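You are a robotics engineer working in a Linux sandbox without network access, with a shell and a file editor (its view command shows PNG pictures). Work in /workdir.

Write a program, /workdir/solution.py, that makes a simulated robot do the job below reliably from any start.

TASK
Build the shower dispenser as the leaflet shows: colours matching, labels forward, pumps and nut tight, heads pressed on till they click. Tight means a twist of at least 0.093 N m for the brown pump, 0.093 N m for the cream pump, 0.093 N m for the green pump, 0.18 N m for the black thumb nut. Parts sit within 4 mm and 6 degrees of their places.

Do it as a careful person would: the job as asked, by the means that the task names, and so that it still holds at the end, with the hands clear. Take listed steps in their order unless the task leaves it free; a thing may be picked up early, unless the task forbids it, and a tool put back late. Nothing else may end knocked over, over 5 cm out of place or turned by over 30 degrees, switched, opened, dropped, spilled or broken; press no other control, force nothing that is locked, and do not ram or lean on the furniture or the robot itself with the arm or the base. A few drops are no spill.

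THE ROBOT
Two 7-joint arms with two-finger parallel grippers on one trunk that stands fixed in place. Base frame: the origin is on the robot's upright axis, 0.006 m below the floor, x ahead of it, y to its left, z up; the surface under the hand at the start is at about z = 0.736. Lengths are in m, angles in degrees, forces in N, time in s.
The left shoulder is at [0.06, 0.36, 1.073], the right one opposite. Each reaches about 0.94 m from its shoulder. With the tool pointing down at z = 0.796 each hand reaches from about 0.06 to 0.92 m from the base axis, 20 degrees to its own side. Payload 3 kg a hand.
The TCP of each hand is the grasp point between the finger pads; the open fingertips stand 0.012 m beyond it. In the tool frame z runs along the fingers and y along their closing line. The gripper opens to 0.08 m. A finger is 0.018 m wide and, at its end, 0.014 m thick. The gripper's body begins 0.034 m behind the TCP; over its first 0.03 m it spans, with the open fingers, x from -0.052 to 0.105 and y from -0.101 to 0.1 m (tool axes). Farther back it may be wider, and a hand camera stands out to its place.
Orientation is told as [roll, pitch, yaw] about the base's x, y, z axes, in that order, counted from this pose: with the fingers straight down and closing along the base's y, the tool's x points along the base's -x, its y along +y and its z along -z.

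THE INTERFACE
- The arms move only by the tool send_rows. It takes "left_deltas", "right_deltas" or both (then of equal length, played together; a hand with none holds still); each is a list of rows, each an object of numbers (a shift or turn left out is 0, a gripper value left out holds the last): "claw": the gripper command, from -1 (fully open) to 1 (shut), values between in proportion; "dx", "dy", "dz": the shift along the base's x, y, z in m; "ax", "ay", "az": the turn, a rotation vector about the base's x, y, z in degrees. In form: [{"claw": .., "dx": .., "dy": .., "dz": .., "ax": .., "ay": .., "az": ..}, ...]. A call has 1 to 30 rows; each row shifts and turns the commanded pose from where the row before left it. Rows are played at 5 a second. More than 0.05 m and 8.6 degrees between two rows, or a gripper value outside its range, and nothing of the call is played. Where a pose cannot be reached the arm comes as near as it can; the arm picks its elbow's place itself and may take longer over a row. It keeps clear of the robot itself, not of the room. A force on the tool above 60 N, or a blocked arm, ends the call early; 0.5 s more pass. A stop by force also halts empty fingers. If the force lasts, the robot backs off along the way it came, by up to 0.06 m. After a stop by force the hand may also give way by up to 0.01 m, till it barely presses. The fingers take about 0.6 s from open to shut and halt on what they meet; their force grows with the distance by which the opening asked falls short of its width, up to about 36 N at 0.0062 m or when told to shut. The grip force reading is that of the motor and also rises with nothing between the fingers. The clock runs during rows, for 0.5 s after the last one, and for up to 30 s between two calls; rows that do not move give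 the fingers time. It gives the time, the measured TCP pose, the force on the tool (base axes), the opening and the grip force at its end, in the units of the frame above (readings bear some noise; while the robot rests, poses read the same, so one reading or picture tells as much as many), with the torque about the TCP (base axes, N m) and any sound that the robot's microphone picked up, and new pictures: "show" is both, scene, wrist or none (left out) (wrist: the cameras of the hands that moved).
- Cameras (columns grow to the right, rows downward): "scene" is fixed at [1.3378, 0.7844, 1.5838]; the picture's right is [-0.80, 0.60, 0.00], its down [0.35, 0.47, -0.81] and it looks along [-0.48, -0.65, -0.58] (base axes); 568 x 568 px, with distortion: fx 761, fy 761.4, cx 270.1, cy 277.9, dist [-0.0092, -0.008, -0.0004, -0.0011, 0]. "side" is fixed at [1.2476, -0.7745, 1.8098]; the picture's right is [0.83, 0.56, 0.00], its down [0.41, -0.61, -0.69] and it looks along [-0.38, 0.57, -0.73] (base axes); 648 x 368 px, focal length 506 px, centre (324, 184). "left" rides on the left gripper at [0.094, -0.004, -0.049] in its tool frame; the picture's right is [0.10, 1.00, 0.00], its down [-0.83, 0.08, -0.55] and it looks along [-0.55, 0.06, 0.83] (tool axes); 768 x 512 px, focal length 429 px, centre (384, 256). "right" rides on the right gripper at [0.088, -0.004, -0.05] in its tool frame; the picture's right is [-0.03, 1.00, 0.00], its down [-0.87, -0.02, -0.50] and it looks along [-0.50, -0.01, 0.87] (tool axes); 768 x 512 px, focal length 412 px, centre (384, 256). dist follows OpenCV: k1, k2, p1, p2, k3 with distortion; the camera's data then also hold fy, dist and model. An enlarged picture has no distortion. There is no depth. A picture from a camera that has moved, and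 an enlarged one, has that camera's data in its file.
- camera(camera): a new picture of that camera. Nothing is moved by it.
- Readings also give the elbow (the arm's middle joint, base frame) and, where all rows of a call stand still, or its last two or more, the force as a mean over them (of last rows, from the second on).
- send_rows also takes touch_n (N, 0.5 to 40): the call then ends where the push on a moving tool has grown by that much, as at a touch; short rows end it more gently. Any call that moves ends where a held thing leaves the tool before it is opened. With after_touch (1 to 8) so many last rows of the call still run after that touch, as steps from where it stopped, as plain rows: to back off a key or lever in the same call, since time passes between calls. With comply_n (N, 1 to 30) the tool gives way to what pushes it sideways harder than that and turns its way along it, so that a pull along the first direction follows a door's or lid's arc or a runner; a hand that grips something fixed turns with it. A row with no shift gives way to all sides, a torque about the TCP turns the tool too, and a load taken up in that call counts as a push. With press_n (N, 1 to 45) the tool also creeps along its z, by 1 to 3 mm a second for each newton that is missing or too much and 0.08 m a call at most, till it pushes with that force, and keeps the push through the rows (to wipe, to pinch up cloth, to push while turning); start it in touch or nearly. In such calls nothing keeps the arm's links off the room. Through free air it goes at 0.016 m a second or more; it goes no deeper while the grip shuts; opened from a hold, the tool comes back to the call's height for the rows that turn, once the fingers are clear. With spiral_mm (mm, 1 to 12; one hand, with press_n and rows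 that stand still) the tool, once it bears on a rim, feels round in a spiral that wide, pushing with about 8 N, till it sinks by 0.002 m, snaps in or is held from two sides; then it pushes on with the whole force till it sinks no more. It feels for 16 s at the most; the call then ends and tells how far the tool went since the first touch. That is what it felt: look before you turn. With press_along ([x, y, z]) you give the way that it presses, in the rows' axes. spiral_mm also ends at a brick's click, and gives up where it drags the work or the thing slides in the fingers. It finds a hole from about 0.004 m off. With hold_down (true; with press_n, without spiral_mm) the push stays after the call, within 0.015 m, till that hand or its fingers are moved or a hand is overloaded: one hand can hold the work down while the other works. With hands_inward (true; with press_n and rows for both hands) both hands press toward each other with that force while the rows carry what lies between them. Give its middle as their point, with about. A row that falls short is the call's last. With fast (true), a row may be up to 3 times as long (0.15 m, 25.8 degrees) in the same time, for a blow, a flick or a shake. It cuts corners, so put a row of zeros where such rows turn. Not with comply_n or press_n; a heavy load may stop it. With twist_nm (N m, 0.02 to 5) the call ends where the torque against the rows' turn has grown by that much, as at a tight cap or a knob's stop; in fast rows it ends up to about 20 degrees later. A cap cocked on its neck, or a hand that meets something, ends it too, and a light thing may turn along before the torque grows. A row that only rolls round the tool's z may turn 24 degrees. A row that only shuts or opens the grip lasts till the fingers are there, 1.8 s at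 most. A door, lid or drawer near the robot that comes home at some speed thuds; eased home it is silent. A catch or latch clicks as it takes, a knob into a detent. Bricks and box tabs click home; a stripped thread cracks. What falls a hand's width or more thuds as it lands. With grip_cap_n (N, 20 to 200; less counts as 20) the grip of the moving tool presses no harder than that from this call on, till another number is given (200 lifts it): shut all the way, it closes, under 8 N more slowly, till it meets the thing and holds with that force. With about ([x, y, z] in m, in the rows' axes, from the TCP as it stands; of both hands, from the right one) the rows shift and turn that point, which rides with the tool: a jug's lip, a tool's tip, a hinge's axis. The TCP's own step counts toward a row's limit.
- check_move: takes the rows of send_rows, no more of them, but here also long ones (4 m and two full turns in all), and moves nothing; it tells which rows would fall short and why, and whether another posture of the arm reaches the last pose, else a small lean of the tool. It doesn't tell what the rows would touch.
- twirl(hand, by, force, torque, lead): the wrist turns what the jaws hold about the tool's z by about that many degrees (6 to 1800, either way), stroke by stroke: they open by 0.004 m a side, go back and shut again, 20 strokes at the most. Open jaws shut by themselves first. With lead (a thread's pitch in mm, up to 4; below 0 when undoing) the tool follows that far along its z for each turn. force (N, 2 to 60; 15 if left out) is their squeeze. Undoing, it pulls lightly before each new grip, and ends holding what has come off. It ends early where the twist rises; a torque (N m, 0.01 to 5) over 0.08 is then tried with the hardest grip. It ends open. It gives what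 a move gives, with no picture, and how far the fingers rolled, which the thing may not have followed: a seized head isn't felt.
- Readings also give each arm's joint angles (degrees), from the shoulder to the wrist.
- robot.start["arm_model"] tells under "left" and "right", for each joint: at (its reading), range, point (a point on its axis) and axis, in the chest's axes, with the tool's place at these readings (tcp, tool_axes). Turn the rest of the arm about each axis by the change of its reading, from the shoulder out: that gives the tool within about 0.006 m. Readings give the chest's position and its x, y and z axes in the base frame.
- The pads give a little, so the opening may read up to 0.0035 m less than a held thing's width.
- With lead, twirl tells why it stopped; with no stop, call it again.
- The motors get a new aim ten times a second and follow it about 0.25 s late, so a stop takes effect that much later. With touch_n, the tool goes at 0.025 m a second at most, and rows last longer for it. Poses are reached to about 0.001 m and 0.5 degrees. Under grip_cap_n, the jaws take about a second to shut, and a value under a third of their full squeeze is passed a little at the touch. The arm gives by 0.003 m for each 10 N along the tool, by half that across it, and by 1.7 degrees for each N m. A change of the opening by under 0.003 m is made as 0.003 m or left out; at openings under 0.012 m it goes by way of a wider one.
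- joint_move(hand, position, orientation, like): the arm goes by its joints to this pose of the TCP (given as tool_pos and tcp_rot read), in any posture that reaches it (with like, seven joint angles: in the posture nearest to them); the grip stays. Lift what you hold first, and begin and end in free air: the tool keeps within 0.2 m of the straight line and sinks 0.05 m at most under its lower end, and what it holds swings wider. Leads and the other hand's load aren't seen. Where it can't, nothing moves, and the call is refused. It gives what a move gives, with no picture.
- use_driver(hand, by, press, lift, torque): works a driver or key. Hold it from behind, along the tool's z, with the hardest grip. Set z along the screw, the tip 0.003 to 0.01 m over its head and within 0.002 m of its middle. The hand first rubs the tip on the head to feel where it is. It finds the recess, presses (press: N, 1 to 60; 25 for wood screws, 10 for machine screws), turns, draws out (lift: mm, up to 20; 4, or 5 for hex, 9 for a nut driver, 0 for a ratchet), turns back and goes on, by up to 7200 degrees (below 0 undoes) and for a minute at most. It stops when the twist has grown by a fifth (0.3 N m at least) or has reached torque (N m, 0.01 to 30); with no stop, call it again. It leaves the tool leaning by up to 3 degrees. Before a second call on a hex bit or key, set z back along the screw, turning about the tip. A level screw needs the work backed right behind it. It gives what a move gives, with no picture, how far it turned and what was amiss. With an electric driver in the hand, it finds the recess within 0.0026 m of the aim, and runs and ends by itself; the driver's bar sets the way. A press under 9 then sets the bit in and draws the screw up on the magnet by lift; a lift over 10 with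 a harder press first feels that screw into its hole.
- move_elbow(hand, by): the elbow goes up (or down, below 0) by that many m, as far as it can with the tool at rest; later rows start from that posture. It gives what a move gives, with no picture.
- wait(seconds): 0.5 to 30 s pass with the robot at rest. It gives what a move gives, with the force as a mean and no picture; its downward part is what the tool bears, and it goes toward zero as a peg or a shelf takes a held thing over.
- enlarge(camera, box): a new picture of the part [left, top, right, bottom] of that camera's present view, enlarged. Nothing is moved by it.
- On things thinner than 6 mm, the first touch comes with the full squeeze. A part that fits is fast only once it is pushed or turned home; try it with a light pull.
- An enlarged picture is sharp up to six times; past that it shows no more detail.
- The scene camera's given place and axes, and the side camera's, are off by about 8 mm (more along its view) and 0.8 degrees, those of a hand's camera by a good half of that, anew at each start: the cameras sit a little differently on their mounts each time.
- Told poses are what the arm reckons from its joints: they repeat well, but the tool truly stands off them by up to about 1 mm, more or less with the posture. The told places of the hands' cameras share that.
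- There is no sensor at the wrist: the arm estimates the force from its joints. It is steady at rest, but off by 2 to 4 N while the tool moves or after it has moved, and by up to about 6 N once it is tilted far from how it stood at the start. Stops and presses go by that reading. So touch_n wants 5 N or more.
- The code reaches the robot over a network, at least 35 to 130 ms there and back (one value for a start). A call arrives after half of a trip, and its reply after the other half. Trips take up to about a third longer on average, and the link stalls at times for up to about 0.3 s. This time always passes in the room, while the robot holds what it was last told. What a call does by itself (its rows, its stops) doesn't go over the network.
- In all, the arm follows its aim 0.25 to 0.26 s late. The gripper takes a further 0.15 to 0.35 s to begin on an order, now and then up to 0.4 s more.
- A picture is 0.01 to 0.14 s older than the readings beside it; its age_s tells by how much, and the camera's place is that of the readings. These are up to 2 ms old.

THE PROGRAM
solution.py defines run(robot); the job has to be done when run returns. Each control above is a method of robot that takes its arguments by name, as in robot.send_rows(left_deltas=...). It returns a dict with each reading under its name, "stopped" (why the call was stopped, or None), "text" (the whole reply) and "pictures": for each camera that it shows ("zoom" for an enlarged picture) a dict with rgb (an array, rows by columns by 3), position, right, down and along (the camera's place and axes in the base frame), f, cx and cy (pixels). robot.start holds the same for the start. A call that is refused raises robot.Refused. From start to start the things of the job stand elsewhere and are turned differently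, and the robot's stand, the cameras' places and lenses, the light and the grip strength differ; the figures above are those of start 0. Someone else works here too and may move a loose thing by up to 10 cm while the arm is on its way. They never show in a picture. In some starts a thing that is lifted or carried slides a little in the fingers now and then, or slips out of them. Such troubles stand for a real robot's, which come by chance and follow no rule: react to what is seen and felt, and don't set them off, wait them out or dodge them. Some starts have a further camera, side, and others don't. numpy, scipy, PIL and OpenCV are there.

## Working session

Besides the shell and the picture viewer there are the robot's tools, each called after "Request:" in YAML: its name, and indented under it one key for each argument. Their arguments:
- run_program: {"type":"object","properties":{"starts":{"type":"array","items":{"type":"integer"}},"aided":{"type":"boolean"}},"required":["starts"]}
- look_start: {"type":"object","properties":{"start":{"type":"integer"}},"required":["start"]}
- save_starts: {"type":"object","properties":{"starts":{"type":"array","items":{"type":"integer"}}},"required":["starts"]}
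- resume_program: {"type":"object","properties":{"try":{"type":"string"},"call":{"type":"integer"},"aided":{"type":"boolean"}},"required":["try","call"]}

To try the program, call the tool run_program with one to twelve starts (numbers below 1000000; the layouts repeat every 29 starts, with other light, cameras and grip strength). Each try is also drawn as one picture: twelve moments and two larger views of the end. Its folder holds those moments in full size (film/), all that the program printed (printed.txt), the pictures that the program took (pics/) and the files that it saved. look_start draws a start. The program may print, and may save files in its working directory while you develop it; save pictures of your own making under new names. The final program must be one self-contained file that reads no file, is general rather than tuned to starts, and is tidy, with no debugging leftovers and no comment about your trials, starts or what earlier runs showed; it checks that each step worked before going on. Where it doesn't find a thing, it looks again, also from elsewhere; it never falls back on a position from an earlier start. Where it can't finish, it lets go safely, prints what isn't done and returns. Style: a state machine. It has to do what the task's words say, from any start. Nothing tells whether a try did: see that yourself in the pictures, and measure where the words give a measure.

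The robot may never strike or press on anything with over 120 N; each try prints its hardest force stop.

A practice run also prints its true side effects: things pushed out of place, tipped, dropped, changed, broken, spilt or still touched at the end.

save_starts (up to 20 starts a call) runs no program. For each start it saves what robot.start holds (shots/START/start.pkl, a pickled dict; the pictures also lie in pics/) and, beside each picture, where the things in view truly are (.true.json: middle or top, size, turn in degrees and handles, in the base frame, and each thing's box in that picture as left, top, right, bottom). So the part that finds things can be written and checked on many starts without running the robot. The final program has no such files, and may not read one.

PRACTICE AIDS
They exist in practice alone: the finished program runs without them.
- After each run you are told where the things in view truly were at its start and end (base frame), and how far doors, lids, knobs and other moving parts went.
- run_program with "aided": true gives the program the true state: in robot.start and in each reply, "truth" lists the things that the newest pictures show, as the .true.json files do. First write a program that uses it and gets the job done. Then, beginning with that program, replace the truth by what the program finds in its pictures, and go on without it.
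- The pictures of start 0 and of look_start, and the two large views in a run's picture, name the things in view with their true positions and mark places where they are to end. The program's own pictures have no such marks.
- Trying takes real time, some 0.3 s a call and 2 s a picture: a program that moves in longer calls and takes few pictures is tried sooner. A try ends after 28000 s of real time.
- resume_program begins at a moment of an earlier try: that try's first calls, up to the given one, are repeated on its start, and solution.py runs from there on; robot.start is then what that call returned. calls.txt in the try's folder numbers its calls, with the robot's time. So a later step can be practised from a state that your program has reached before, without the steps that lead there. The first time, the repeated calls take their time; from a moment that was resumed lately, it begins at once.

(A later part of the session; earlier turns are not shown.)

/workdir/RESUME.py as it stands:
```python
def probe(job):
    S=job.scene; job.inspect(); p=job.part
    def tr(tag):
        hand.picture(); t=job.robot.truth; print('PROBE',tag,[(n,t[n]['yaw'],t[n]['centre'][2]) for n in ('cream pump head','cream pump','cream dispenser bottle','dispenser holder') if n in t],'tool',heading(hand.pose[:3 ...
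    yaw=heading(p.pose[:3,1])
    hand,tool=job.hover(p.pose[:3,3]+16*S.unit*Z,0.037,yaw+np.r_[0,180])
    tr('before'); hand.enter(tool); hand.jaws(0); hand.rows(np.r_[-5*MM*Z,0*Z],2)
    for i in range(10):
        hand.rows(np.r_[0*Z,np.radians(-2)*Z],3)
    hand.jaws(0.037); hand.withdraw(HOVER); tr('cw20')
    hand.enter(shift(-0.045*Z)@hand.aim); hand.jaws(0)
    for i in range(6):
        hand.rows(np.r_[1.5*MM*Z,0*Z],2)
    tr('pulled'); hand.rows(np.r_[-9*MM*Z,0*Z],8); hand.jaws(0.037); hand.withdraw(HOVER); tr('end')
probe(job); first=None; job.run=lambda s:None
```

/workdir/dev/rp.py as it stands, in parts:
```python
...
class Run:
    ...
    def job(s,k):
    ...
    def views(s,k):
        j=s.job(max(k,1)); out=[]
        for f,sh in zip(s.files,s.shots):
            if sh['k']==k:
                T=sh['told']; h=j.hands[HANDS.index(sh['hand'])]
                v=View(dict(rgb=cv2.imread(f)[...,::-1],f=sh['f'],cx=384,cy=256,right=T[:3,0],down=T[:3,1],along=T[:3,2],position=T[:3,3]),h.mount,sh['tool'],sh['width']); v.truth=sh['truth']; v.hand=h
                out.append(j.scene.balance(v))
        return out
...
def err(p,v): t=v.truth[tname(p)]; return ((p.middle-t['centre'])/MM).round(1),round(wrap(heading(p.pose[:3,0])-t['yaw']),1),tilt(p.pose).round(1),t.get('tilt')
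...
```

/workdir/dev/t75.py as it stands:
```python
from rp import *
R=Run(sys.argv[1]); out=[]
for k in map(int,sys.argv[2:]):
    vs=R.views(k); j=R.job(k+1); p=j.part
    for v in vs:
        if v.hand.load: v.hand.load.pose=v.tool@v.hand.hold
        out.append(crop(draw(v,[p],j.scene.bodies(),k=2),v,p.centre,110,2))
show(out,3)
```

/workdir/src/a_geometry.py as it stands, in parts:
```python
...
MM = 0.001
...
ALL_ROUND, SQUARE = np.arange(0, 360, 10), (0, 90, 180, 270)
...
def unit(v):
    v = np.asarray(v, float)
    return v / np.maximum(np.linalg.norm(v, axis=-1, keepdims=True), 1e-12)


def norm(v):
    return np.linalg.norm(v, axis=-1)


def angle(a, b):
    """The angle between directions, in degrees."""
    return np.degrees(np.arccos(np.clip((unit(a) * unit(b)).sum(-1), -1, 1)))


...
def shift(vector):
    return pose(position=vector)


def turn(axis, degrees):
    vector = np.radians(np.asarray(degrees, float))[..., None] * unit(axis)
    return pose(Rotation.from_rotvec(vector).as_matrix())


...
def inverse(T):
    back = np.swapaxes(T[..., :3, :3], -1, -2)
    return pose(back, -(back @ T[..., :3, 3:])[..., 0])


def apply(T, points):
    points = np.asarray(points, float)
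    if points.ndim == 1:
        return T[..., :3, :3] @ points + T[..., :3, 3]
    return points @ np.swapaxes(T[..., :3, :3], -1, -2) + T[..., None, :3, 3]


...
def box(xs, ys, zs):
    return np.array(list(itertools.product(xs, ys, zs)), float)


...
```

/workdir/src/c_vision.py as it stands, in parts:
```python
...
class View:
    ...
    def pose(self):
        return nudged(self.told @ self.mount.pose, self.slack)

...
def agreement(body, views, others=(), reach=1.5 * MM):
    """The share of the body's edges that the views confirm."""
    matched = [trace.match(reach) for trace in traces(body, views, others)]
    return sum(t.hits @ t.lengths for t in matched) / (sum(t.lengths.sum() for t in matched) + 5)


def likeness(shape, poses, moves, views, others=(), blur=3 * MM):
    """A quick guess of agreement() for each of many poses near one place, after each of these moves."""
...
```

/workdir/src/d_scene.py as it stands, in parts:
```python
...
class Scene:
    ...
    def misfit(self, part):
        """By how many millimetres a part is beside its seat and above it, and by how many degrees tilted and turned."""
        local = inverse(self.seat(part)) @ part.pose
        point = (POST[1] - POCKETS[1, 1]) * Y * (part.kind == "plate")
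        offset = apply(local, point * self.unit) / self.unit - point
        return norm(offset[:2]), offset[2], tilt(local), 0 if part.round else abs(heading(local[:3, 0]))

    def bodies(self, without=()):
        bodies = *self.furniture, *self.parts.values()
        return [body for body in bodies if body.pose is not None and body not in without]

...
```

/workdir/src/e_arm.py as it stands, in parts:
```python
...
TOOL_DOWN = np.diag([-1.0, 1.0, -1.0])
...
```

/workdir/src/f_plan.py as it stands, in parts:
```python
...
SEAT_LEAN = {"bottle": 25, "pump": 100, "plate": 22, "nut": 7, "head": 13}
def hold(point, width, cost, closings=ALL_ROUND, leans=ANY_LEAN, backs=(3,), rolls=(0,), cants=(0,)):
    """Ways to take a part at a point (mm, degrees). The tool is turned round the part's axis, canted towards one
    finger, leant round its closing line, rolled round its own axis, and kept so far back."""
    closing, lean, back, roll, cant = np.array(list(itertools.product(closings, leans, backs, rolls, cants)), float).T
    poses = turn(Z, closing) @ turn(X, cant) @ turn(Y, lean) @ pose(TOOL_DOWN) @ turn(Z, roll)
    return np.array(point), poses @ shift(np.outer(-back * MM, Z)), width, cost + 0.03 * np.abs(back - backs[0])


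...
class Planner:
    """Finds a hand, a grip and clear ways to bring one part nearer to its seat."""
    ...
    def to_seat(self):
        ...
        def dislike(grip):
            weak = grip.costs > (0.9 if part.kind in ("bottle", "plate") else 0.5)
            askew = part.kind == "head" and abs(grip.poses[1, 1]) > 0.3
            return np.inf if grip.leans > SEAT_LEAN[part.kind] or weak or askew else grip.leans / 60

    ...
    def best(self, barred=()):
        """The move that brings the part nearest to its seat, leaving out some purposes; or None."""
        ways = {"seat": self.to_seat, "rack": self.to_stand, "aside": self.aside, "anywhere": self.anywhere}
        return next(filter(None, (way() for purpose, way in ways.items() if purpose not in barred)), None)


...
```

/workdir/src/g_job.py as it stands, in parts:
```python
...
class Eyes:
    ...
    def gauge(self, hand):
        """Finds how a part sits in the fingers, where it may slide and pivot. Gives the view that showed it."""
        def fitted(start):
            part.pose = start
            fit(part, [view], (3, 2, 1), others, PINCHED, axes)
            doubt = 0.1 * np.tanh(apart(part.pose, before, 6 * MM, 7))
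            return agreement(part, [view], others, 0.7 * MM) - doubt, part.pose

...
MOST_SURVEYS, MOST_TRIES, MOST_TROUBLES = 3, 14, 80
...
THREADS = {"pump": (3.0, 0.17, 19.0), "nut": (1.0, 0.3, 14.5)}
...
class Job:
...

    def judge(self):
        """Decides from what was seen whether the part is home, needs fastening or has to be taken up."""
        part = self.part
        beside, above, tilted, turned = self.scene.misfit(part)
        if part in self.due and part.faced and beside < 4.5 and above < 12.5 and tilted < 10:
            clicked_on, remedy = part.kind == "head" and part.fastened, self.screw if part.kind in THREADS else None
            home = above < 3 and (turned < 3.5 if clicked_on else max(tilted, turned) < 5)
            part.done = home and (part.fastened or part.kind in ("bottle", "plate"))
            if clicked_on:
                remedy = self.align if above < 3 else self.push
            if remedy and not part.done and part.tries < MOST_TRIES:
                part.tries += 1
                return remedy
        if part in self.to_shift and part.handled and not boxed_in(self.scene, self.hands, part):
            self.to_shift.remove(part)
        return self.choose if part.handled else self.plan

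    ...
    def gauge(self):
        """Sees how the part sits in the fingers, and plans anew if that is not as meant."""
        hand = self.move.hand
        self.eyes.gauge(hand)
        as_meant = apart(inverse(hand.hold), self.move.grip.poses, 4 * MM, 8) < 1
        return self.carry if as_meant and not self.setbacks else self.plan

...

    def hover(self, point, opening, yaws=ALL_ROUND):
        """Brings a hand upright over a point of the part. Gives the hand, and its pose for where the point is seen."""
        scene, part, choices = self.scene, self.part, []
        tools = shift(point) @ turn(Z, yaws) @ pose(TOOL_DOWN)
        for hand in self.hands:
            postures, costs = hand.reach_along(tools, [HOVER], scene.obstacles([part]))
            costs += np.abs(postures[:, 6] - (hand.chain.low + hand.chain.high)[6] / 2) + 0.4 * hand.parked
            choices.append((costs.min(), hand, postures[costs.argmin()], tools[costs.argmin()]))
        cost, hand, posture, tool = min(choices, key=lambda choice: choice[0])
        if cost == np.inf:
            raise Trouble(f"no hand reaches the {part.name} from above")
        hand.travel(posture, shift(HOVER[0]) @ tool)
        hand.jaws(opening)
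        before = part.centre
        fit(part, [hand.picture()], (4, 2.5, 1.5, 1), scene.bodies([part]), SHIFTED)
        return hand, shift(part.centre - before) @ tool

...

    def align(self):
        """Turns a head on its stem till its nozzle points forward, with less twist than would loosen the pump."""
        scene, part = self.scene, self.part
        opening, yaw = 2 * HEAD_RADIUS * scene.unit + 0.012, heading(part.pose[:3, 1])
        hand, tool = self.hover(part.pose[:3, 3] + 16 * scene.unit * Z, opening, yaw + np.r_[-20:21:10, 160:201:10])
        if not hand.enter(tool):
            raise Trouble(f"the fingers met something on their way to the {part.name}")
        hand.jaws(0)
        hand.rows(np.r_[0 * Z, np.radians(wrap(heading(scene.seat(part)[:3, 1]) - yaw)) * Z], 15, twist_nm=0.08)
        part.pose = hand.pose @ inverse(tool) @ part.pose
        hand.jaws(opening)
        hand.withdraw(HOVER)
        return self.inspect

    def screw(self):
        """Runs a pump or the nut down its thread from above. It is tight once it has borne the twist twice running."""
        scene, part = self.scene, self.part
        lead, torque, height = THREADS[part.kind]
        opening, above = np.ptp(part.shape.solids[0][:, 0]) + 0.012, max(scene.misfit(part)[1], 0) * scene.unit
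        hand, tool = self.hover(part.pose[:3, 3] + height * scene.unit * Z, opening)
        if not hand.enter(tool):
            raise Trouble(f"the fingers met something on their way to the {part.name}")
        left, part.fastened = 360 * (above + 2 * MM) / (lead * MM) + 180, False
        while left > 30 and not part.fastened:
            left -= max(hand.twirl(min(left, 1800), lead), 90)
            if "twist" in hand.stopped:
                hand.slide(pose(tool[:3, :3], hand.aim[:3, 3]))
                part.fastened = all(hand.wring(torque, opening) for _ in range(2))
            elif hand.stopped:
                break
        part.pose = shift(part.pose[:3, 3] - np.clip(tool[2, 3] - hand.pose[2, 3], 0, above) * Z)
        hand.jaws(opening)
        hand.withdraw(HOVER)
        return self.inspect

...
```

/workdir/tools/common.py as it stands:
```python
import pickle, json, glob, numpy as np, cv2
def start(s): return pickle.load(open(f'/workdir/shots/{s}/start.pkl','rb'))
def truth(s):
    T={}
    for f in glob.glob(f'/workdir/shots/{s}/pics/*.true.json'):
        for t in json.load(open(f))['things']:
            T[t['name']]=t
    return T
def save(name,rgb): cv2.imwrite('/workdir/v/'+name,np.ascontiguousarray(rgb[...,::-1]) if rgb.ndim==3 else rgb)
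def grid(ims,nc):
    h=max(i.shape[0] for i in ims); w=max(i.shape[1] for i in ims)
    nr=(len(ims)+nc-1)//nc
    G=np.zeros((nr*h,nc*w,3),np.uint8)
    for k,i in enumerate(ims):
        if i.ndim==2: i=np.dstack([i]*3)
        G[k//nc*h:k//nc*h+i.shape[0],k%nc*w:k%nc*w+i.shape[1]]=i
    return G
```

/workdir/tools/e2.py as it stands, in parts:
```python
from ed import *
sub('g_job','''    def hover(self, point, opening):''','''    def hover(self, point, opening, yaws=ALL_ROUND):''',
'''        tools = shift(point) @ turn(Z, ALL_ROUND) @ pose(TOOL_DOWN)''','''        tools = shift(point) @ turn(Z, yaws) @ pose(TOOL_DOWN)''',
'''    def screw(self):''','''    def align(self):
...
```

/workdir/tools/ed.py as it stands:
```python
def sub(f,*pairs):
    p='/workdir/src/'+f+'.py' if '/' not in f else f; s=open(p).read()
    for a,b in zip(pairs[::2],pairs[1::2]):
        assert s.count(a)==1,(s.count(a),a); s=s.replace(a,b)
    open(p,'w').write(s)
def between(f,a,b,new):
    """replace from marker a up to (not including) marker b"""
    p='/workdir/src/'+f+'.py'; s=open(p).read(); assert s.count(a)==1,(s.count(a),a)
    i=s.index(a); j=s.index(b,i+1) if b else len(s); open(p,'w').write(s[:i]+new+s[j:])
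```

```bash
cd /workdir; cat $(ls -d runs/04*_start32 | tail -1)/log.txt | cut -c1-230
```

```text
[1] INSPECT cream head t=0
    = tilt 0.6/0 err [-0.8  1.2 -0.6] yaw 0.1 misfit 0.8 -0.8 0.6 11.5 True holder err [0.  0.3 0.8] 0.6 cpu 5
   #7 r send_  {w: 37.0} z 0.9271 F [0.5, -0.3, -2.8] Tz -0.02 w 37.4 g 0.0  | 
PROBE before [('cream pump head', -88.0, 0.871), ('cream pump', 94.0, 0.813), ('cream dispenser bottle', -100.0, 0.789), ('dispenser holder', -100.0, 0.796)] tool 92.0
   #10 r send_ [-0.4, 0.3, -49.7] {touch_n: 7} z 0.8774 F [0.8, -0.4, -2.8] Tz -0.03 w 37.4 g 0.0  | 
   #11 r send_  {w: 0.0} z 0.8775 F [0.8, -0.5, -2.7] Tz -0.02 w 24.8 g 43.0  | 
   #12 r send_ [0.0, 0.0, -5.0]  z 0.8775 F [-1.8, -2.1, 5.7] Tz -0.06 w 24.8 g 43.2  | 
   #13 r send_   z 0.8775 F [-2.4, -0.2, 6.4] Tz 0.06 w 24.8 g 42.6  | 
   #14 r send_   z 0.8774 F [-0.6, -1.5, 5.2] Tz 0.02 w 24.8 g 43.4  | 
   #15 r send_   z 0.8770 F [0.7, -1.1, 5.1] Tz 0.0 w 24.8 g 42.7  | 
   #16 r send_   z 0.8768 F [-1.1, 1.9, 5.3] Tz 0.06 w 24.8 g 42.9  | 
   #17 r send_   z 0.8768 F [0.2, 0.6, 4.7] Tz 0.07 w 24.6 g 42.9  | 
   #18 r send_   z 0.8768 F [-0.6, -1.4, 4.7] Tz 0.11 w 24.4 g 43.1  | 
   #19 r send_   z 0.8768 F [0.5, -0.9, 5.1] Tz 0.08 w 24.4 g 43.3  | 
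   #20 r send_   z 0.8768 F [1.0, 0.3, 5.1] Tz 0.07 w 24.3 g 43.3  | 
   #21 r send_   z 0.8768 F [-0.3, 0.2, 4.2] Tz 0.11 w 24.1 g 43.3  | 
   #22 r send_   z 0.8768 F [-0.3, 1.6, 4.8] Tz 0.06 w 24.1 g 43.2  | 
   #23 r send_  {w: 37.0} z 0.8767 F [-0.3, 0.0, -1.0] Tz -0.2 w 37.0 g 0.0  | 
   #24 r send_ [0.0, 0.0, 50.0] {touch_n: 15} z 0.9227 F [-0.6, -0.8, -3.6] Tz -0.23 w 37.0 g 0.0  | 
PROBE cw20 [('cream pump head', -90.0, 0.871), ('cream pump', 92.0, 0.813), ('cream dispenser bottle', -102.0, 0.789), ('dispenser holder', -100.0, 0.796)] tool 71.9
   #26 r send_ [0.0, 0.0, -45.0] {touch_n: 7} z 0.8782 F [1.4, 1.0, -2.0] Tz -0.22 w 37.0 g 0.0  | 
   #27 r send_  {w: 0.0} z 0.8770 F [0.7, 0.6, -3.2] Tz -0.17 w 24.0 g 43.2  | 
   #28 r send_ [0.0, 0.0, 1.5]  z 0.8771 F [1.3, 1.1, -5.7] Tz -0.18 w 24.0 g 42.8  | 
   #29 r send_ [0.0, 0.0, 1.5]  z 0.8771 F [1.7, 1.5, -11.3] Tz -0.16 w 24.0 g 43.1  | 
   #30 r send_ [0.0, 0.0, 1.5]  z 0.8777 F [2.5, 1.4, -12.3] Tz -0.13 w 23.8 g 43.0  | 
   #31 r send_ [0.0, 0.0, 1.5]  z 0.8797 F [3.0, 0.8, -14.5] Tz -0.14 w 23.8 g 42.5  | 
   #32 r send_ [0.0, 0.0, 1.5]  z 0.8814 F [1.2, 1.4, -16.0] Tz -0.15 w 23.8 g 43.3  | 
   #33 r send_ [0.0, 0.0, 1.5]  z 0.8866 F [0.4, 0.1, -14.1] Tz -0.16 w 23.8 g 43.4  | 
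PROBE pulled [('cream pump head', -89.0, 0.883), ('cream pump', 92.0, 0.825), ('cream dispenser bottle', -101.0, 0.8), ('dispenser holder', -101.0, 0.806)] tool 71.9
   #35 r send_ [0.0, 0.0, -9.0]  z 0.8784 F [-1.8, 1.0, -12.8] Tz -0.07 w 23.8 g 42.8  | 
   #36 r send_  {w: 37.0} z 0.8776 F [0.6, -0.3, -6.0] Tz -0.11 w 36.9 g 0.0  | 
   #37 r send_ [0.0, 0.0, 50.0] {touch_n: 15} z 0.9289 F [0.1, 0.9, -3.4] Tz -0.16 w 36.9 g 0.2  | 
PROBE end [('cream pump head', -89.0, 0.871), ('cream pump', 93.0, 0.813), ('cream dispenser bottle', -101.0, 0.789), ('dispenser holder', -101.0, 0.796)] tool 71.9
END t=1894 real 87
```

```bash
cd /workdir; rm -f RESUME RESUME.py; cd tools; cat > e4.py <<'E'
from ed import *
sub('g_job','''    def hover(self, point, opening, yaws=ALL_ROUND):''','''    def hover(self, point, opening):''',
'''        tools = shift(point) @ turn(Z, yaws) @ pose(TOOL_DOWN)''','''        tools = shift(point) @ turn(Z, ALL_ROUND) @ pose(TOOL_DOWN)''')
between('g_job','    def align(self):','    def screw(self):','')
between('g_job','''    def judge(self):''','''        if part in self.to_shift and part.handled''','''    def judge(self):
        """Decides from what was seen whether the part is home, needs fastening or has to be taken up.
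        A head that has clicked would lift the dispenser along, so it is only looked at again."""
        part = self.part
        beside, above, tilted, turned = self.scene.misfit(part)
        if part in self.due and part.faced and beside < 4.5 and above < 12.5 and tilted < 10 and turned < 5:
            home = above < 3 and (tilted < 5 or part.kind == "head")
            part.done = home and (part.fastened or part.kind in ("bottle", "plate"))
            if part.kind in THREADS and not part.done and part.tries < MOST_TRIES:
                part.tries += 1
                return self.screw
        if part.kind == "head" and part.fastened:
            self.fresh, part.tries = None, part.tries + 3
''')
sub('f_plan','''            askew = part.kind == "head" and abs(grip.poses[1, 1]) > 0.3
            return np.inf if grip.leans > SEAT_LEAN[part.kind] or weak or askew else grip.leans / 60''',
'''            nozzle_unseen = part.kind == "head" and angle(grip.poses[:3, 0], -Y) > 19
            return np.inf if grip.leans > SEAT_LEAN[part.kind] or weak or nozzle_unseen else grip.leans / 60''')
E
PYTHONPATH=. python e4.py; cd ../dev; cat > t83.py <<'E'
"""in-hand gauge of heads with the nozzle in view, with perturbed priors"""
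from rp import *
import os
names=[d.split('/')[-1] for d in sorted(glob.glob('/workdir/runs/03[479]*')) if os.path.exists(d+'/snaps.pkl')]
E=[];t0=time.time(); rng=np.random.default_rng(1); tot=fac=0
for name in names:
    R=Run(name)
    for k,(st,d) in enumerate(R.snaps):
        if st!='aim' or d['part'][0]!='head' or R.snaps[min(k+1,len(R.snaps)-1)][0]!='insert': continue
        j=R.job(k+1); h=[h for h in j.hands if h.load][0]; tot+=1
        if angle(inverse(h.hold)[:3,0],-Y)>25: continue
        fac+=1; v=R.views(k)[-1]; row=[]
        for sp in (0,-6,9,-13,18):
            j=R.job(k+1); p=h.load; h.pose=v.tool; h.picture=lambda:v
            h.hold=shift(rng.normal(size=3)*[1.5,0,1.5]*MM*(sp!=0))@turn(Y,rng.normal()*3*(sp!=0))@h.hold@turn(Z,sp)
            j.eyes.gauge(h); e=err(p,v); row.append((e[1],e[2]-e[3],norm(e[0][:2])))
            if sp==0: p.pose=h.pose@shift(h.illusion*unit(h.hold[:3,3]-apply(inverse(h.pose),v.eye)))@h.hold; ag=agreement(p,[v],j.scene.bodies([p]),0.7*MM)
        row=np.array(row); E.append(row)
        print(name,k,p.colour,row[:,0],row[:,1].round(1),row[:,2].round(1),'%.2f'%ag,flush=True)
E=np.array(E); print(tot,fac,'rms',np.sqrt((E**2).mean((0,1))).round(2),'bad',(np.abs(E[...,0])>3).sum(0),'%.0fs'%(time.time()-t0))
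E
OPENBLAS_NUM_THREADS=1 timeout 570 python t83.py
```

```text
034_start12 184 brown [ -0.4  -7.4   6.8 -11.4  15.3] [-0.2  1.2  0.4  1.2  0.6] [0.9 2.1 1.7 2.2 3.6] 0.63
034_start12 220 cream [  0.2   0.    3.  -10.4  18.2] [-0.7 -0.2  8.   1.1 -0.6] [0.6 1.6 2.6 2.4 4.9] 0.57
034_start13 159 brown [ -0.7  -7.    7.1 -11.2  16.2] [0.6 2.  2.  0.7 0.9] [0.1 2.1 1.8 2.7 3.7] 0.58
034_start13 173 cream [  0.4  -0.3   3.3 -10.   18.4] [ 0.5  1.   3.6 24.2  1.4] [0.4 0.4 4.6 3.3 4.7] 0.58
034_start5 183 green [  0.3   0.3   9.4 -12.5  18.4] [-0.8 -0.8 -0.3  5.8 -0.1] [0.5 0.2 2.1 4.  4.3] 0.50
034_start5 198 cream [  0.3  -0.7   3.7 -12.   17.7] [ 0.2  4.1  8.2 24.6  2.4] [0.5 2.3 4.7 4.3 3.7] 0.56
034_start6 182 cream [  0.2  -0.9   9.2 -12.8  18.1] [ 0.2 27.7  1.7  2.4  3.2] [0.5 3.5 2.3 4.  4.2] 0.54
034_start6 207 brown [  0.4  -2.6   9.4 -10.6  19.1] [ 0.1 25.7  1.7  7.2  9.1] [ 1.   4.3  2.  13.8 15.6] 0.55
037_start21 189 cream [  0.2  -0.4   9.2 -12.8  18.2] [0.3 1.7 0.6 2.7 4.2] [1.  1.3 1.8 3.7 3.9] 0.59
037_start21 239 green [ 0.1 -0.   5.6 -9.8 17.6] [-0.9 -0.7 11.3 19.  22.8] [1.3 2.1 1.2 7.6 6.2] 0.55
037_start22 180 green [ -0.2  -1.9   9.3 -13.1  18.1] [0.8 2.8 0.8 4.5 0.4] [1.3 2.2 4.7 4.  4.7] 0.46
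037_start25 190 cream [  0.2  -0.8   0.7 -13.6  15.6] [-0.7  2.4  0.8  2.6  2.8] [1.5 1.8 0.6 3.6 3.8] 0.71
037_start25 204 green [ -0.   -0.3  10.  -11.7  19.9] [0.1 0.7 6.2 1.  0.7] [0.9 2.2 1.9 3.1 4.4] 0.64
037_start25 218 brown [-0.  -4.9  9.2 -9.9 17.1] [0.2 5.2 4.3 5.2 2. ] [0.5 2.8 3.1 3.3 4.1] 0.61
037_start26 159 cream [ -0.3  -0.6   2.3 -12.7  14.4] [-0.8 -0.4  4.9 -0.3  1.2] [0.9 0.8 1.6 3.8 2.6] 0.55
037_start26 184 green [ -0.5  -6.4   3.9 -11.5  14.1] [-0.6 10.8 -0.1 -0.6  3.9] [1.3 2.3 1.1 3.4 2.3] 0.59
037_start26 209 brown [  0.5   0.3  10.8 -12.2  18.3] [0.2 0.2 0.6 3.  3.8] [1.  1.  1.9 4.1 3.6] 0.63
037_start27 154 brown [ -0.6  -6.9   7.5 -11.9  12.6] [-0.9 -0.9  0.9  0.   3.5] [0.8 2.4 1.5 3.3 2.7] 0.60
037_start27 179 green [  0.7  -0.7   5.6 -10.8  18.8] [0.4 3.6 1.5 2.9 2. ] [0.6 0.8 1.1 3.1 3.9] 0.57
039_start28 184 cream [  0.1   0.1   3.1 -10.3  18.4] [0.2 0.4 5.9 5.6 2.8] [0.5 0.2 1.4 2.1 3.9] 0.62
039_start28 209 green [  0.4  -0.2   6.2 -11.2  18.5] [-0.8  2.7  1.4  1.7  0.4] [0.4 0.7 2.2 2.8 4.2] 0.49
039_start30 308 brown [  0.7  -1.1   7.4 -12.3  18.7] [-0.5  6.2  0.2  0.9  2.2] [0.4 5.5 2.5 3.8 4.3] 0.49
039_start32 229 green [ -0.3  -0.3   8.8 -11.8  17.8] [0.4 0.4 0.9 0.2 4. ] [1.6 2.2 3.1 3.3 4.2] 0.57
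039_start33 244 green [  0.1  -1.8  10.9 -11.5  17. ] [-0.8 12.3  1.6  0.3  1. ] [2.1 3.8 4.6 4.2 5.7] 0.47
039_start36 225 cream [ -0.3  -0.9   0.9 -11.7  17.7] [-0.8  2.   0.6  6.  -0.9] [ 0.4  1.2  0.5 10.6  3.7] 0.62
039_start36 240 green [ -0.1  -0.6   6.1 -13.1  17.9] [0.5 1.3 1.  0.6 3.2] [1.3 1.  2.2 5.2 3.7] 0.59
039_start39 226 brown [  0.2  -0.7  11.8 -12.2  14. ] [-0.8  3.2  4.3  5.6  1.8] [0.8 1.5 2.2 3.7 2.7] 0.68
039_start51 193 green [  0.5   0.4  11.3 -10.4  17.4] [0.4 0.5 0.7 0.9 0.6] [0.6 0.8 2.1 3.4 3.4] 0.60
59 28 rms [10.03  5.89  3.5 ] bad [ 0  5 24 28 28] 168s
```

```bash
cd /workdir/tools; cat > e5.py <<'E'
from ed import *
between('g_job','''        poses = hand.pose @ turn(Y, np.arange(-30, 31, 3)) @ hand.hold''','''        if max(score for score, _ in found) < 0.3:''','''        poses = hand.pose @ turn(Y, np.arange(-30, 31, 3)) @ hand.hold
        spins = turn(Z, np.arange(-24, 25, 4) if part.kind == "head" else [0])
        spun = (poses[:, None] @ spins).reshape(-1, 4, 4)
        slips = box(np.arange(-8, 9), [0], np.arange(-4, 9)) * 1.5 * MM @ axes.T
        scores = likeness(part.shape, spun, slips, [view], others, 1.5 * MM)
        slid = (shift(slips[scores.argmax(1)]) @ spun)[np.argsort(-scores.max(1))[:5]]
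        sunk = shift(box([0], [0], (-3, -5, -7, -9)) * MM)[:, None] @ poses[9:-9]
        found = [fitted(start) for start in (*poses[5:-5], *before @ spins, *slid, *sunk.reshape(-1, 4, 4))]
''')
E
PYTHONPATH=. python e5.py; cd ../dev; OPENBLAS_NUM_THREADS=1 timeout 570 python t83.py
```

```text
034_start12 184 brown [-0.4 -0.8 -0.3 -0.1 -0.4] [-0.2 -0.3  0.8  0.4  0.1] [0.9 2.1 1.  0.2 1.1] 0.63
034_start12 220 cream [ 0.1  0.5  1.5 -0.4 -0. ] [-0.7 -0.5  0.9  0.2 -0.5] [0.6 1.9 1.6 0.7 0.7] 0.58
034_start13 159 brown [-0.7 -0.   0.3 -0.7 -0.2] [0.6 1.4 1.9 1.3 1.2] [0.1 0.7 0.6 1.1 0.5] 0.58
034_start13 173 cream [ 0.4 -0.3  1.5 -0.5  0.4] [0.5 1.  0.9 1.5 1. ] [0.4 0.4 2.8 0.6 0.6] 0.58
034_start5 183 green [0.3 0.3 0.5 0.6 0.4] [-0.8 -0.8 -0.5  0.3 -0.5] [0.5 0.2 0.4 1.7 0.3] 0.50
034_start5 198 cream [ 0.1 -0.1 -0.7  0.2 -0.7] [0.3 0.6 0.7 0.3 1.6] [0.5 3.1 2.5 0.5 1.1] 0.59
034_start6 182 cream [ 0.2  0.1  0.2  0.3 -1.2] [ 0.2  0.7  0.6  0.9 27.2] [0.6 2.3 0.6 1.1 3.5] 0.53
034_start6 207 brown [ 0.4  0.4  0.6  0.3 -0.2] [ 0.1  0.5  0.6  5.  14.2] [1.  0.5 1.6 2.  4.5] 0.55
037_start21 189 cream [ 0.2  0.2  0.2 -0.2 -2.8] [ 0.3  0.4  0.3  0.5 19.7] [1.1 0.8 0.8 0.7 8.5] 0.59
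037_start21 239 green [ 0.1  0.1  0.3 -1.  -0.5] [-0.9 -0.8 -0.5  0.3  0.7] [1.3 2.5 1.6 0.8 1.7] 0.55
037_start22 180 green [-0.2 -1.9  0.2 -0.9 -0.2] [0.8 2.8 0.6 4.6 0.8] [1.3 2.2 1.7 9.4 1.3] 0.46
037_start25 190 cream [ 0.2 -0.2 -0.1 -0.   1.1] [-0.7 -0.3 -0.4 -0.7  1.3] [1.5 1.8 1.  1.3 0.5] 0.71
037_start25 204 green [-0.  -0.3 -0.  -0.4 -0.2] [0.1 0.7 0.1 0.7 0.3] [0.9 2.2 0.8 0.6 0.4] 0.64
037_start25 218 brown [-0.   0.1 -0.3  0.7 -0.2] [0.2 0.4 0.7 1.5 1.3] [0.5 0.4 1.6 1.6 2. ] 0.61
037_start26 159 cream [-0.4  0.5 -0.3 -0.6 -0. ] [-0.8  0.3  1.9 -0.4 -0.4] [0.9 1.3 1.  1.1 1.3] 0.56
037_start26 184 green [-0.5 -0.6  3.9 -0.5 -0.9] [-0.6 -0.5 -0.1 -0.5  3.2] [1.3 1.  1.1 1.1 1.5] 0.59
037_start26 209 brown [0.5 0.3 0.5 0.4 0.7] [0.2 0.2 0.2 0.2 0.5] [1.  1.  1.3 1.  1.4] 0.63
037_start27 154 brown [-0.6  0.2  0.3 -0.3 -0.1] [-0.9  0.2  0.3 -0.4 -0.1] [0.8 0.5 0.6 0.8 0.8] 0.60
037_start27 179 green [ 0.7  0.4  0.5 -0.5  0.5] [0.4 1.8 4.  3.  1.5] [0.6 0.7 0.8 0.4 1.8] 0.57
039_start28 184 cream [ 0.1  0.1 -0.4  1.3 -0.4] [0.2 0.4 1.4 4.2 1.4] [0.5 0.2 1.1 0.9 1.3] 0.62
039_start28 209 green [ 0.4 -0.1 -0.7 -0.6  0.2] [-0.8 -0.3  0.7  1.1 -0.8] [0.4 0.7 2.7 0.9 0.6] 0.49
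039_start30 308 brown [ 0.7  1.7 -0.3  1.6  2.4] [-0.5  0.3  0.2  0.2  1.2] [0.4 0.8 2.4 0.9 0.1] 0.49
039_start32 229 green [-0.5 -0.3 -0.5 -0.5 -1.2] [0.3 0.4 0.5 0.2 8.1] [1.7 2.2 1.7 2.1 3. ] 0.55
039_start33 244 green [ 0.1 -0.7 -0.5 -0.2 -0.6] [-0.8 -0.4  0.6  0.4  0.2] [2.1 2.5 3.1 1.3 2.7] 0.47
039_start36 225 cream [-0.3 -1.1 -0.5 -0.1 -0.4] [-0.8  0.9 -0.9 -0.4 -0.9] [0.4 2.2 0.8 0.8 0.6] 0.62
039_start36 240 green [-0.1 -0.4  0.3 -0.1  0.1] [0.5 1.2 1.  0.6 2.7] [1.3 1.1 1.9 2.6 1.6] 0.59
039_start39 226 brown [ 0.2  0.9 -0.1 -0.   0.7] [-0.8  1.8 -0.4 -0.7  0.9] [0.8 2.1 0.8 0.8 0.8] 0.68
039_start51 193 green [0.5 0.4 0.  1.2 0.7] [0.4 0.5 1.  3.  0.5] [0.6 0.8 0.6 0.5 0.6] 0.60
59 28 rms [0.72 3.37 1.78] bad [0 0 1 0 0] 113s
```

```bash
cd /workdir/dev; cat > t84.py <<'E'
"""re-plan of all head picks"""
from rp import *
import os
names=[d.split('/')[-1] for d in sorted(glob.glob('/workdir/runs/03[0-9]*')) if os.path.exists(d+'/snaps.pkl')]
seen=set()
for name in names[::-1]:
    try: R=Run(name)
    except Exception: continue
    lay=int(name.split('start')[1])%29
    ks=[k for k,(st,d) in enumerate(R.snaps[:-1]) if st=='plan' and d['part'][0]=='head' and d['parts']['nut','black']['done'] and R.snaps[k-1][0] in('judge','choose')]
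    if not ks or lay in seen: continue
    seen.add(lay)
    if lay%2!=int(sys.argv[1]): continue
    o=[]
    for k in ks:
        j=R.job(k); t0=time.time(); m=Planner(j.scene,j.hands,j.part).best()
        old=[s for s,_ in R.snaps[k:k+9] if s in('insert','set_down','shove')][:1]
        o.append(f"{k}{j.part.colour[0]} {old and old[0][:3]}>{m and m.purpose} {m and round(m.cost,1)} {time.time()-t0:.0f}s |")
    print(name,*o,flush=True)
E
export OPENBLAS_NUM_THREADS=1; timeout 570 python t84.py 0 > /tmp/a0 2>&1 & timeout 570 python t84.py 1 > /tmp/a1 2>&1; wait; cat /tmp/a0 /tmp/a1
```

```text
039_start51 188g ins>seat 0.8 5s | 203b ins>seat 0.8 4s | 217c set>spot 4.7 4s | 228c ins>seat 0.8 6s |
039_start39 192c ins>seat 0.7 8s | 207g ins>seat 0.8 3s | 221b ins>seat 1.0 3s |
039_start37 135b ins>seat 0.6 6s | 149c ins>seat 1.2 2s | 163g set>spot 1.3 3s | 174g ins>seat 0.8 4s |
039_start33 188c ins>seat 1.1 5s | 202b ins>seat 1.3 2s | 216g sho>rake 2.2 9s | 222g sho>rake 2.7 8s | 228g set>spot 5.7 4s | 239g ins>seat 0.7 4s |
039_start28 168c set>spot 2.7 7s | 179c ins>seat 0.7 4s | 193g set>spot 1.5 4s | 204g ins>seat 0.8 5s | 218b set>spot 4.7 3s | 229b ins>seat 0.8 4s |
037_start26 154c ins>seat 0.7 4s | 168g set>spot 2.5 4s | 179g ins>seat 0.6 4s | 193b set>spot 2.7 3s | 204b ins>seat 0.7 4s |
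034_start6 177c ins>seat 0.6 6s | 191b set>spot 3.8 4s | 202b ins>seat 0.9 6s | 216g ins>spot 1.2 5s |
034_start18 153b []>spot 2.2 7s | 161b []>spot 2.2 5s | 168c ins>seat 0.8 3s | 182g set>spot 2.2 5s | 193g ins>seat 0.6 6s | 208b []>spot 2.5 5s | 216b []>spot 2.3 5s | 224b []>spot 2.4 6s | 232b ins>spot 2.3 5s |
034_start12 154g ins>seat 1.0 4s | 168b set>spot 4.1 3s | 179b ins>seat 0.8 5s | 193c set>spot 4.6 3s | 215c ins>seat 0.6 2s |
032_start16 157c ins>seat 0.6 5s | 171b set>spot 2.7 4s | 182b ins>seat 0.6 4s | 196g set>spot 3.0 3s | 207g ins>seat 0.5 4s |
032_start14 146c ins>seat 1.1 5s | 160b ins>seat 2.0 4s | 174g set>spot 3.0 3s | 185g ins>spot 1.3 4s |
039_start36 194b set>spot 3.0 9s | 205b ins>seat 1.3 6s | 220c ins>seat 0.7 5s | 235g ins>seat 0.7 5s |
039_start32 195c ins>seat 0.5 6s | 209b ins>seat 0.5 5s | 224g ins>seat 0.5 4s |
039_start30 264g ins>seat 0.6 7s | 278c set>spot 2.6 5s | 289c ins>seat 0.8 5s | 303b ins>seat 1.6 3s |
037_start27 135c ins>seat 1.0 6s | 149b ins>seat 0.7 3s | 163g []>spot 2.1 3s | 174g ins>seat 0.7 4s |
037_start25 185c ins>seat 1.1 5s | 199g ins>seat 0.5 5s | 213b ins>seat 0.8 3s |
037_start23 156g ins>seat 1.0 6s | 170c ins>seat 0.6 6s | 184b set>spot 1.9 3s | 195b ins>seat 0.8 4s |
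037_start21 184c ins>seat 0.8 6s | 198b set>spot 4.3 6s | 209b ins>seat 1.1 5s | 223g set>spot 1.3 6s | 234g ins>seat 0.5 4s |
034_start5 167g set>spot 0.8 6s | 178g ins>seat 0.6 5s | 193c ins>seat 0.5 5s | 207b set>spot 1.2 4s | 218b ins>seat 0.6 5s |
034_start19 175c ins>seat 0.6 6s | 189b ins>seat 1.1 3s | 203g set>spot 1.1 3s | 214g ins>seat 0.7 5s |
034_start13 154b ins>seat 0.6 5s | 168c ins>seat 0.8 3s | 182g set>spot 1.9 3s | 193g ins>seat 1.1 4s |
032_start9 148b ins>seat 0.8 6s | 162g ins>spot 0.9 5s | 176c ins>seat 1.4 2s |
032_start17 148g ins>spot 0.9 8s | 162c ins>seat 1.1 4s | 176b set>spot 2.8 4s | 187b ins>seat 0.8 4s |
032_start15 156b ins>seat 0.7 6s | 170c ins>spot 0.9 5s | 184g set>spot 3.8 4s | 195g ins>seat 0.9 4s |
```

```bash
cd /workdir; for s in 30 51 37; do echo == $s; grep -n -B14 "^Trouble" runs/039_start$s/log.txt | grep -E "^[0-9]+.(\[|Trouble)" | cut -c1-90 | awk '/Trouble/{print prev " -> " $0} {prev=$0}'; done
```

```text
== 30
68-[23] CARRY cream pump t=203 -> 70:Trouble: the cream pump slipped out of the fingers
128-[49] CARRY green bottle t=315 -> 130:Trouble: the green bottle slipped out of the fingers
430-[162] GRASP cream pump t=1079 -> 434:Trouble: the fingers did not get the cream pump
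449-[170] GRASP cream pump t=1109 -> 453:Trouble: the fingers did not get the cream pump
467-[178] GRASP cream pump t=1142 -> 471:Trouble: the fingers did not get the cream pump
607-[231] APPROACH black nut t=1593 -> 611:Trouble: the black nut is not where it was
== 51
134-[49] SET_DOWN brown bottle t=359 -> 137:Trouble: the brown bottle met something on its way down
147-[55] SET_DOWN brown bottle t=378 -> 150:Trouble: the brown bottle met something on its way down
150:Trouble: the brown bottle met something on its way down -> 506:Trouble: the black nut does not go into its place
== 37
 -> 372:Trouble: the black nut does not go into its place
```

```bash
cd /workdir; python tools/lg.py 039_start30 158 200 -v | cut -c1-170; python tools/lg.py 039_start51 40 66 -v | cut -c1-170
```

```text
160 PLAN cpu spot right lean 90 w 28.8 cost 3.4 [-7. 19. 8.]
161 #490 r  {w: 40.8} z 0.8176 F [1.6, 0.3, -2.6] w 41.4 g 0.1  |
161 APPRO cpu tilt 86.9/86 err [ 0.2 -0.4 0.4] yaw 0.3 cpu 0
162 #492 r [-17.1, -3.0, -46.9] {touch_n: 7} z 0.7702 F [1.3, -0.1, -2.5] w 41.4 g 0.1  |
162 #493 r  {w: 0.0} z 0.7739 F [0.2, 2.4, 4.3] w 15.7 g 67.2  |
162 #494 r  {w: 40.8} z 0.7741 F [0.7, 0.8, -1.8] w 40.7 g 0.1  |
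162 Trouble: the fingers did not get the cream pump
163 #495 r [16.8, 1.8, 43.3] {touch_n: 20} z 0.8138 F [0.4, 0.5, -3.2] w 40.7 g 0.1  |
165 INSPE cpu tilt 86.9/87 err [0.2 0.3 0.6] yaw 0.2
168 PLAN cpu spot right lean 90 w 24.4 cost 4.2 [-7. 19. 8.]
169 #501 r  {w: 36.4} z 0.8852 F [0.7, 0.3, -0.9] w 36.7 g 0.1  |
169 #505 r  {w: 36.4} z 0.8173 F [0.9, -0.8, -1.6] w 36.7 g 0.1  |
169 APPRO cpu tilt 86.9/87 err [0.3 0.1 0.6] yaw -0.2 cpu 0
170 #507 r [-11.4, -13.0, -46.9] {touch_n: 7} z 0.7700 F [1.5, 1.1, -2.4] w 36.7 g 0.1  |
170 #508 r  {w: 0.0} z 0.7701 F [1.5, 1.2, -1.8] w 15.5 g 66.7  |
170 #509 r  {w: 36.4} z 0.7701 F [1.7, 1.3, -2.7] w 36.5 g 0.0  |
170 Trouble: the fingers did not get the cream pump
171 #510 r [11.4, 13.0, 46.9] {touch_n: 20} z 0.8173 F [1.4, 0.2, -2.5] w 36.5 g 0.0  |
173 INSPE cpu tilt 86.9/87 err [-0.3 -0.1 0.6] yaw -0.4
176 PLAN cpu rack left lean 90 w 28.8 cost 8.2 [ 0. 20. 8.]
177 #522 l  {w: 40.8} z 0.8218 F [0.1, 3.6, 1.0] w 42.0 g 0.0  |
177 APPRO cpu tilt 86.9/87 err [0. 1.6 0.6] yaw 0.3 cpu 0
178 #524 l [-1.4, 3.7, -49.9] {touch_n: 7} z 0.7720 F [2.7, 2.8, 1.3] w 42.0 g 0.1  |
178 #525 l  {w: 0.0} z 0.7776 F [3.2, 2.1, 14.2] w 0.0 g 50.5  |
178 #526 l  {w: 40.8} z 0.7779 F [1.3, 1.3, 2.0] w 40.7 g 0.2  |
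178 Trouble: the fingers did not get the cream pump
179 #527 l [-0.3, -3.3, 44.0] {touch_n: 20} z 0.8162 F [0.1, 3.9, 1.5] w 40.7 g 0.1  |
181 INSPE cpu tilt 86.3/87 err [-0.6 0.6 -0.1] yaw -3.0
185 CONTR cpu None left [-40. -3. -0.] cpu 27
186 #533 l  {w: 8.0} z 0.8889 F [0.6, 2.3, 1.3] w 7.4 g 0.0  |
186 #536 l [0.0, 0.0, -40.0] {touch_n: 7} z 0.8598 F [-0.2, 3.1, 0.9] w 7.4 g 0.1  |
186 #537 l [-39.9, -3.2, -0.0] {touch_n: 25} z 0.8596 F [1.0, 0.9, 3.3] w 7.4 g 0.5  |
186 #538 l [8.0, 0.6, 0.0] {touch_n: 15} z 0.8589 F [0.6, 1.0, 1.2] w 7.4 g 0.0  |
186 #539 l [0.0, 0.0, 40.0] {touch_n: 15} z 0.8991 F [1.1, 2.0, -2.3] w 7.4 g 0.0  |
186 EASE cpu cpu 15
188 INSPE cpu tilt 87.2/87 err [-0.6 0.4 0.7] yaw -2.3
191 PLAN cpu rack left lean 90 w 32.8 cost 5.5 [0. 9. 8.]
192 #583 l  {w: 44.8} z 0.8106 F [0.6, 2.6, 2.8] w 44.4 g 0.0  |
192 APPRO cpu tilt 87.2/87 err [-1.2 0.2 0.7] yaw -2.2 cpu 0
193 #585 l [-2.3, 1.6, -49.9] {touch_n: 7} z 0.7610 F [2.2, 2.6, -0.4] w 44.4 g 0.1  |
193 #586 l  {w: 0.0} z 0.7610 F [2.2, 2.6, -0.4] w 31.1 g 66.3  |
193 #587 l [0.0, 0.0, 10.0] {touch_n: 15} z 0.7709 F [0.6, 4.2, 0.6] w 31.1 g 67.1  |
193 #588 l [0.0, 0.0, 50.0] {touch_n: 15} z 0.8203 F [2.1, 1.2, 1.4] w 31.1 g 66.8  |
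194 GAUGE cpu tilt 86.6/88 err [-0.7 0.3 0.4] yaw -0.8 hold [ 0.1 0.4 -0.1 -0.5 0.5 -1.2]
196 AIM cpu tilt 0.3/1 err [ 0. 0.2 -0.2] yaw -38.0 hold [ 0.1 0.3 0.4 -0.4 0.3 -1.1]
197 #609 l [0.8, 1.1, -0.0]  z 0.9287 F [-3.4, 0.5, 3.6] w 31.1 g 66.3  |
197 #610 l [0.0, 0.0, -89.0] {touch_n: 6} z 0.8393 F [-3.8, 0.1, 4.4] w 31.1 g 66.5  |
197 INSER cpu misfit 304.6 -1.4 0.1 False pecks 1
198 #611 l  {w: 58.8} z 0.8391 F [-3.7, 0.1, 4.5] w 59.1 g 0.0  |
198 #612 l [17.1, 47.0, 0.0] {touch_n: 15} z 0.8388 F [-2.5, 1.6, 2.8] w 59.1 g 0.1  |
199 INSPE cpu tilt 0.7/0 err [-0.2 0.5 -0.2] yaw -11.4
41 INSPE bbo tilt 89.9/90 err [-0.2 0.5 0.2] yaw 95.8
43 PLAN bbo spot right lean 90 w 44.8 cost 3.6 [ 4. 0. 60.]
44 #154 r  {w: 56.8} z 0.7999 F [1.0, -0.6, -1.0] w 56.9 g 0.0  |
44 APPRO bbo tilt 89.9/90 err [-0.4 1.2 0.2] yaw 96.1 cpu 0
45 #156 r [0.1, 1.7, -50.0] {touch_n: 7} z 0.7506 F [1.6, 0.0, -0.6] w 56.9 g 0.1  |
45 #157 r  {w: 0.0} z 0.7505 F [1.4, 0.0, -0.4] w 45.0 g 37.0  |
45 #158 r [0.0, 0.0, 10.0] {touch_n: 15} z 0.7607 F [0.6, -0.2, -1.3] w 45.0 g 36.8  |
45 #159 r [0.0, 0.0, 50.0] {touch_n: 15} z 0.8108 F [0.0, 0.0, -2.8] w 44.8 g 36.7  |
46 GAUGE bbo tilt 90.3/90 err [-0.6 0.8 0.9] yaw -120.8 hold [ 0.1 0.1 -0.3 1.1 -0.3 -0. ]
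48 AIM bbo tilt 0.3/1 err [ 0.5 -0.2 0.7] yaw -0.3 hold [ 0. -0. -0.7 0.8 -0.6 0.1]
49 #195 r [0.8, -5.4, 0.0]  z 0.8386 F [0.5, 1.3, -3.1] w 44.8 g 36.9  | the right wrist leant on something, up to 7 N
49 #196 r [0.0, 0.0, -41.0] {touch_n: 6} z 0.8324 F [0.2, 0.7, -3.1] w 44.8 g 36.6 STOP row 6: the arm was blocked (hand on something outside) | the right wrist leant on 
49 Trouble: the brown bottle met something on its way down
50 #197 r [-8.8, 5.4, 5.6] {touch_n: 20} z 0.8376 F [-0.3, 0.2, -4.2] w 44.8 g 36.9  | the right wrist leant on something, up to 7 N hardest press of base, trunk or arm s
51 GAUGE bbo tilt 0.5/0 err [ 0.6 -0.6 0.6] yaw -0.3 hold [ 0.1 -0.1 -0.9 0.8 -0.6 0.4]
52 PLAN bbo spot right lean 91 w 46.8 cost 2.8 [ 4. -0. 60.]
54 AIM bbo tilt 0.5/1 err [ 0.4 -0.7 0.9] yaw -0.2 hold [-0.2 0.3 0.8 -0.2 0.6 -0.2]
55 #212 r [-0.8, -0.4, 0.3]  z 0.8328 F [2.0, 1.6, -2.6] w 44.8 g 37.0  | hardest press of base, trunk or arm so far: 69 N stops so far: 1
55 #213 r [0.0, 0.0, -41.0] {touch_n: 6} z 0.8228 F [1.6, 1.4, -2.1] w 44.8 g 37.2 STOP row 4: the arm was blocked | the right wrist leant on something, up to 20 N hardes
55 Trouble: the brown bottle met something on its way down
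56 #214 r [1.4, 0.1, 10.2] {touch_n: 20} z 0.8336 F [2.0, 1.7, -3.3] w 44.8 g 37.0  | hardest press of base, trunk or arm so far: 69 N stops so far: 2
57 GAUGE bbo tilt 0.7/1 err [-0.3 -0.1 0.5] yaw -0.2 hold [-0.1 0.2 0.8 -0.3 0.8 -0.3]
58 PLAN bbo spot right lean 90 w 46.8 cost 2.6 [ 4. -0. 60.]
60 AIM bbo tilt 0.1/0 err [-0.8 0.1 0.7] yaw 0.0 hold [-0. 0.1 -0.2 0.1 -0.1 -0.1]
61 #222 r [-2.9, 0.4, 0.0]  z 0.8331 F [2.8, 1.2, -3.2] w 44.8 g 37.0  | hardest press of base, trunk or arm so far: 69 N stops so far: 2
61 #223 r [0.0, 0.0, -41.0] {touch_n: 6} z 0.7924 F [1.6, 1.9, -2.2] w 44.8 g 37.1  | hardest press of base, trunk or arm so far: 69 N stops so far: 2
62 #224 r  {w: 54.8} z 0.7923 F [1.7, 2.2, -3.6] w 54.9 g 0.0  | hardest press of base, trunk or arm so far: 69 N stops so far: 2
62 #225 r [0.0, 0.0, 50.0] {touch_n: 15} z 0.8423 F [1.1, 1.7, -2.5] w 54.9 g 0.0  | hardest press of base, trunk or arm so far: 69 N stops so far: 2
63 INSPE bbo tilt 0.0/0 err [-1.4 -0.4 1. ] yaw 0.0
66 PLAN bbo seat right lean 0 w 21.5 cost 0.8 [ 0. 0. 96.]
```

```bash
cd /workdir/dev; OPENBLAS_NUM_THREADS=1 python t75.py 039_start30 158 161 166 169
```

```text
(no output)
```

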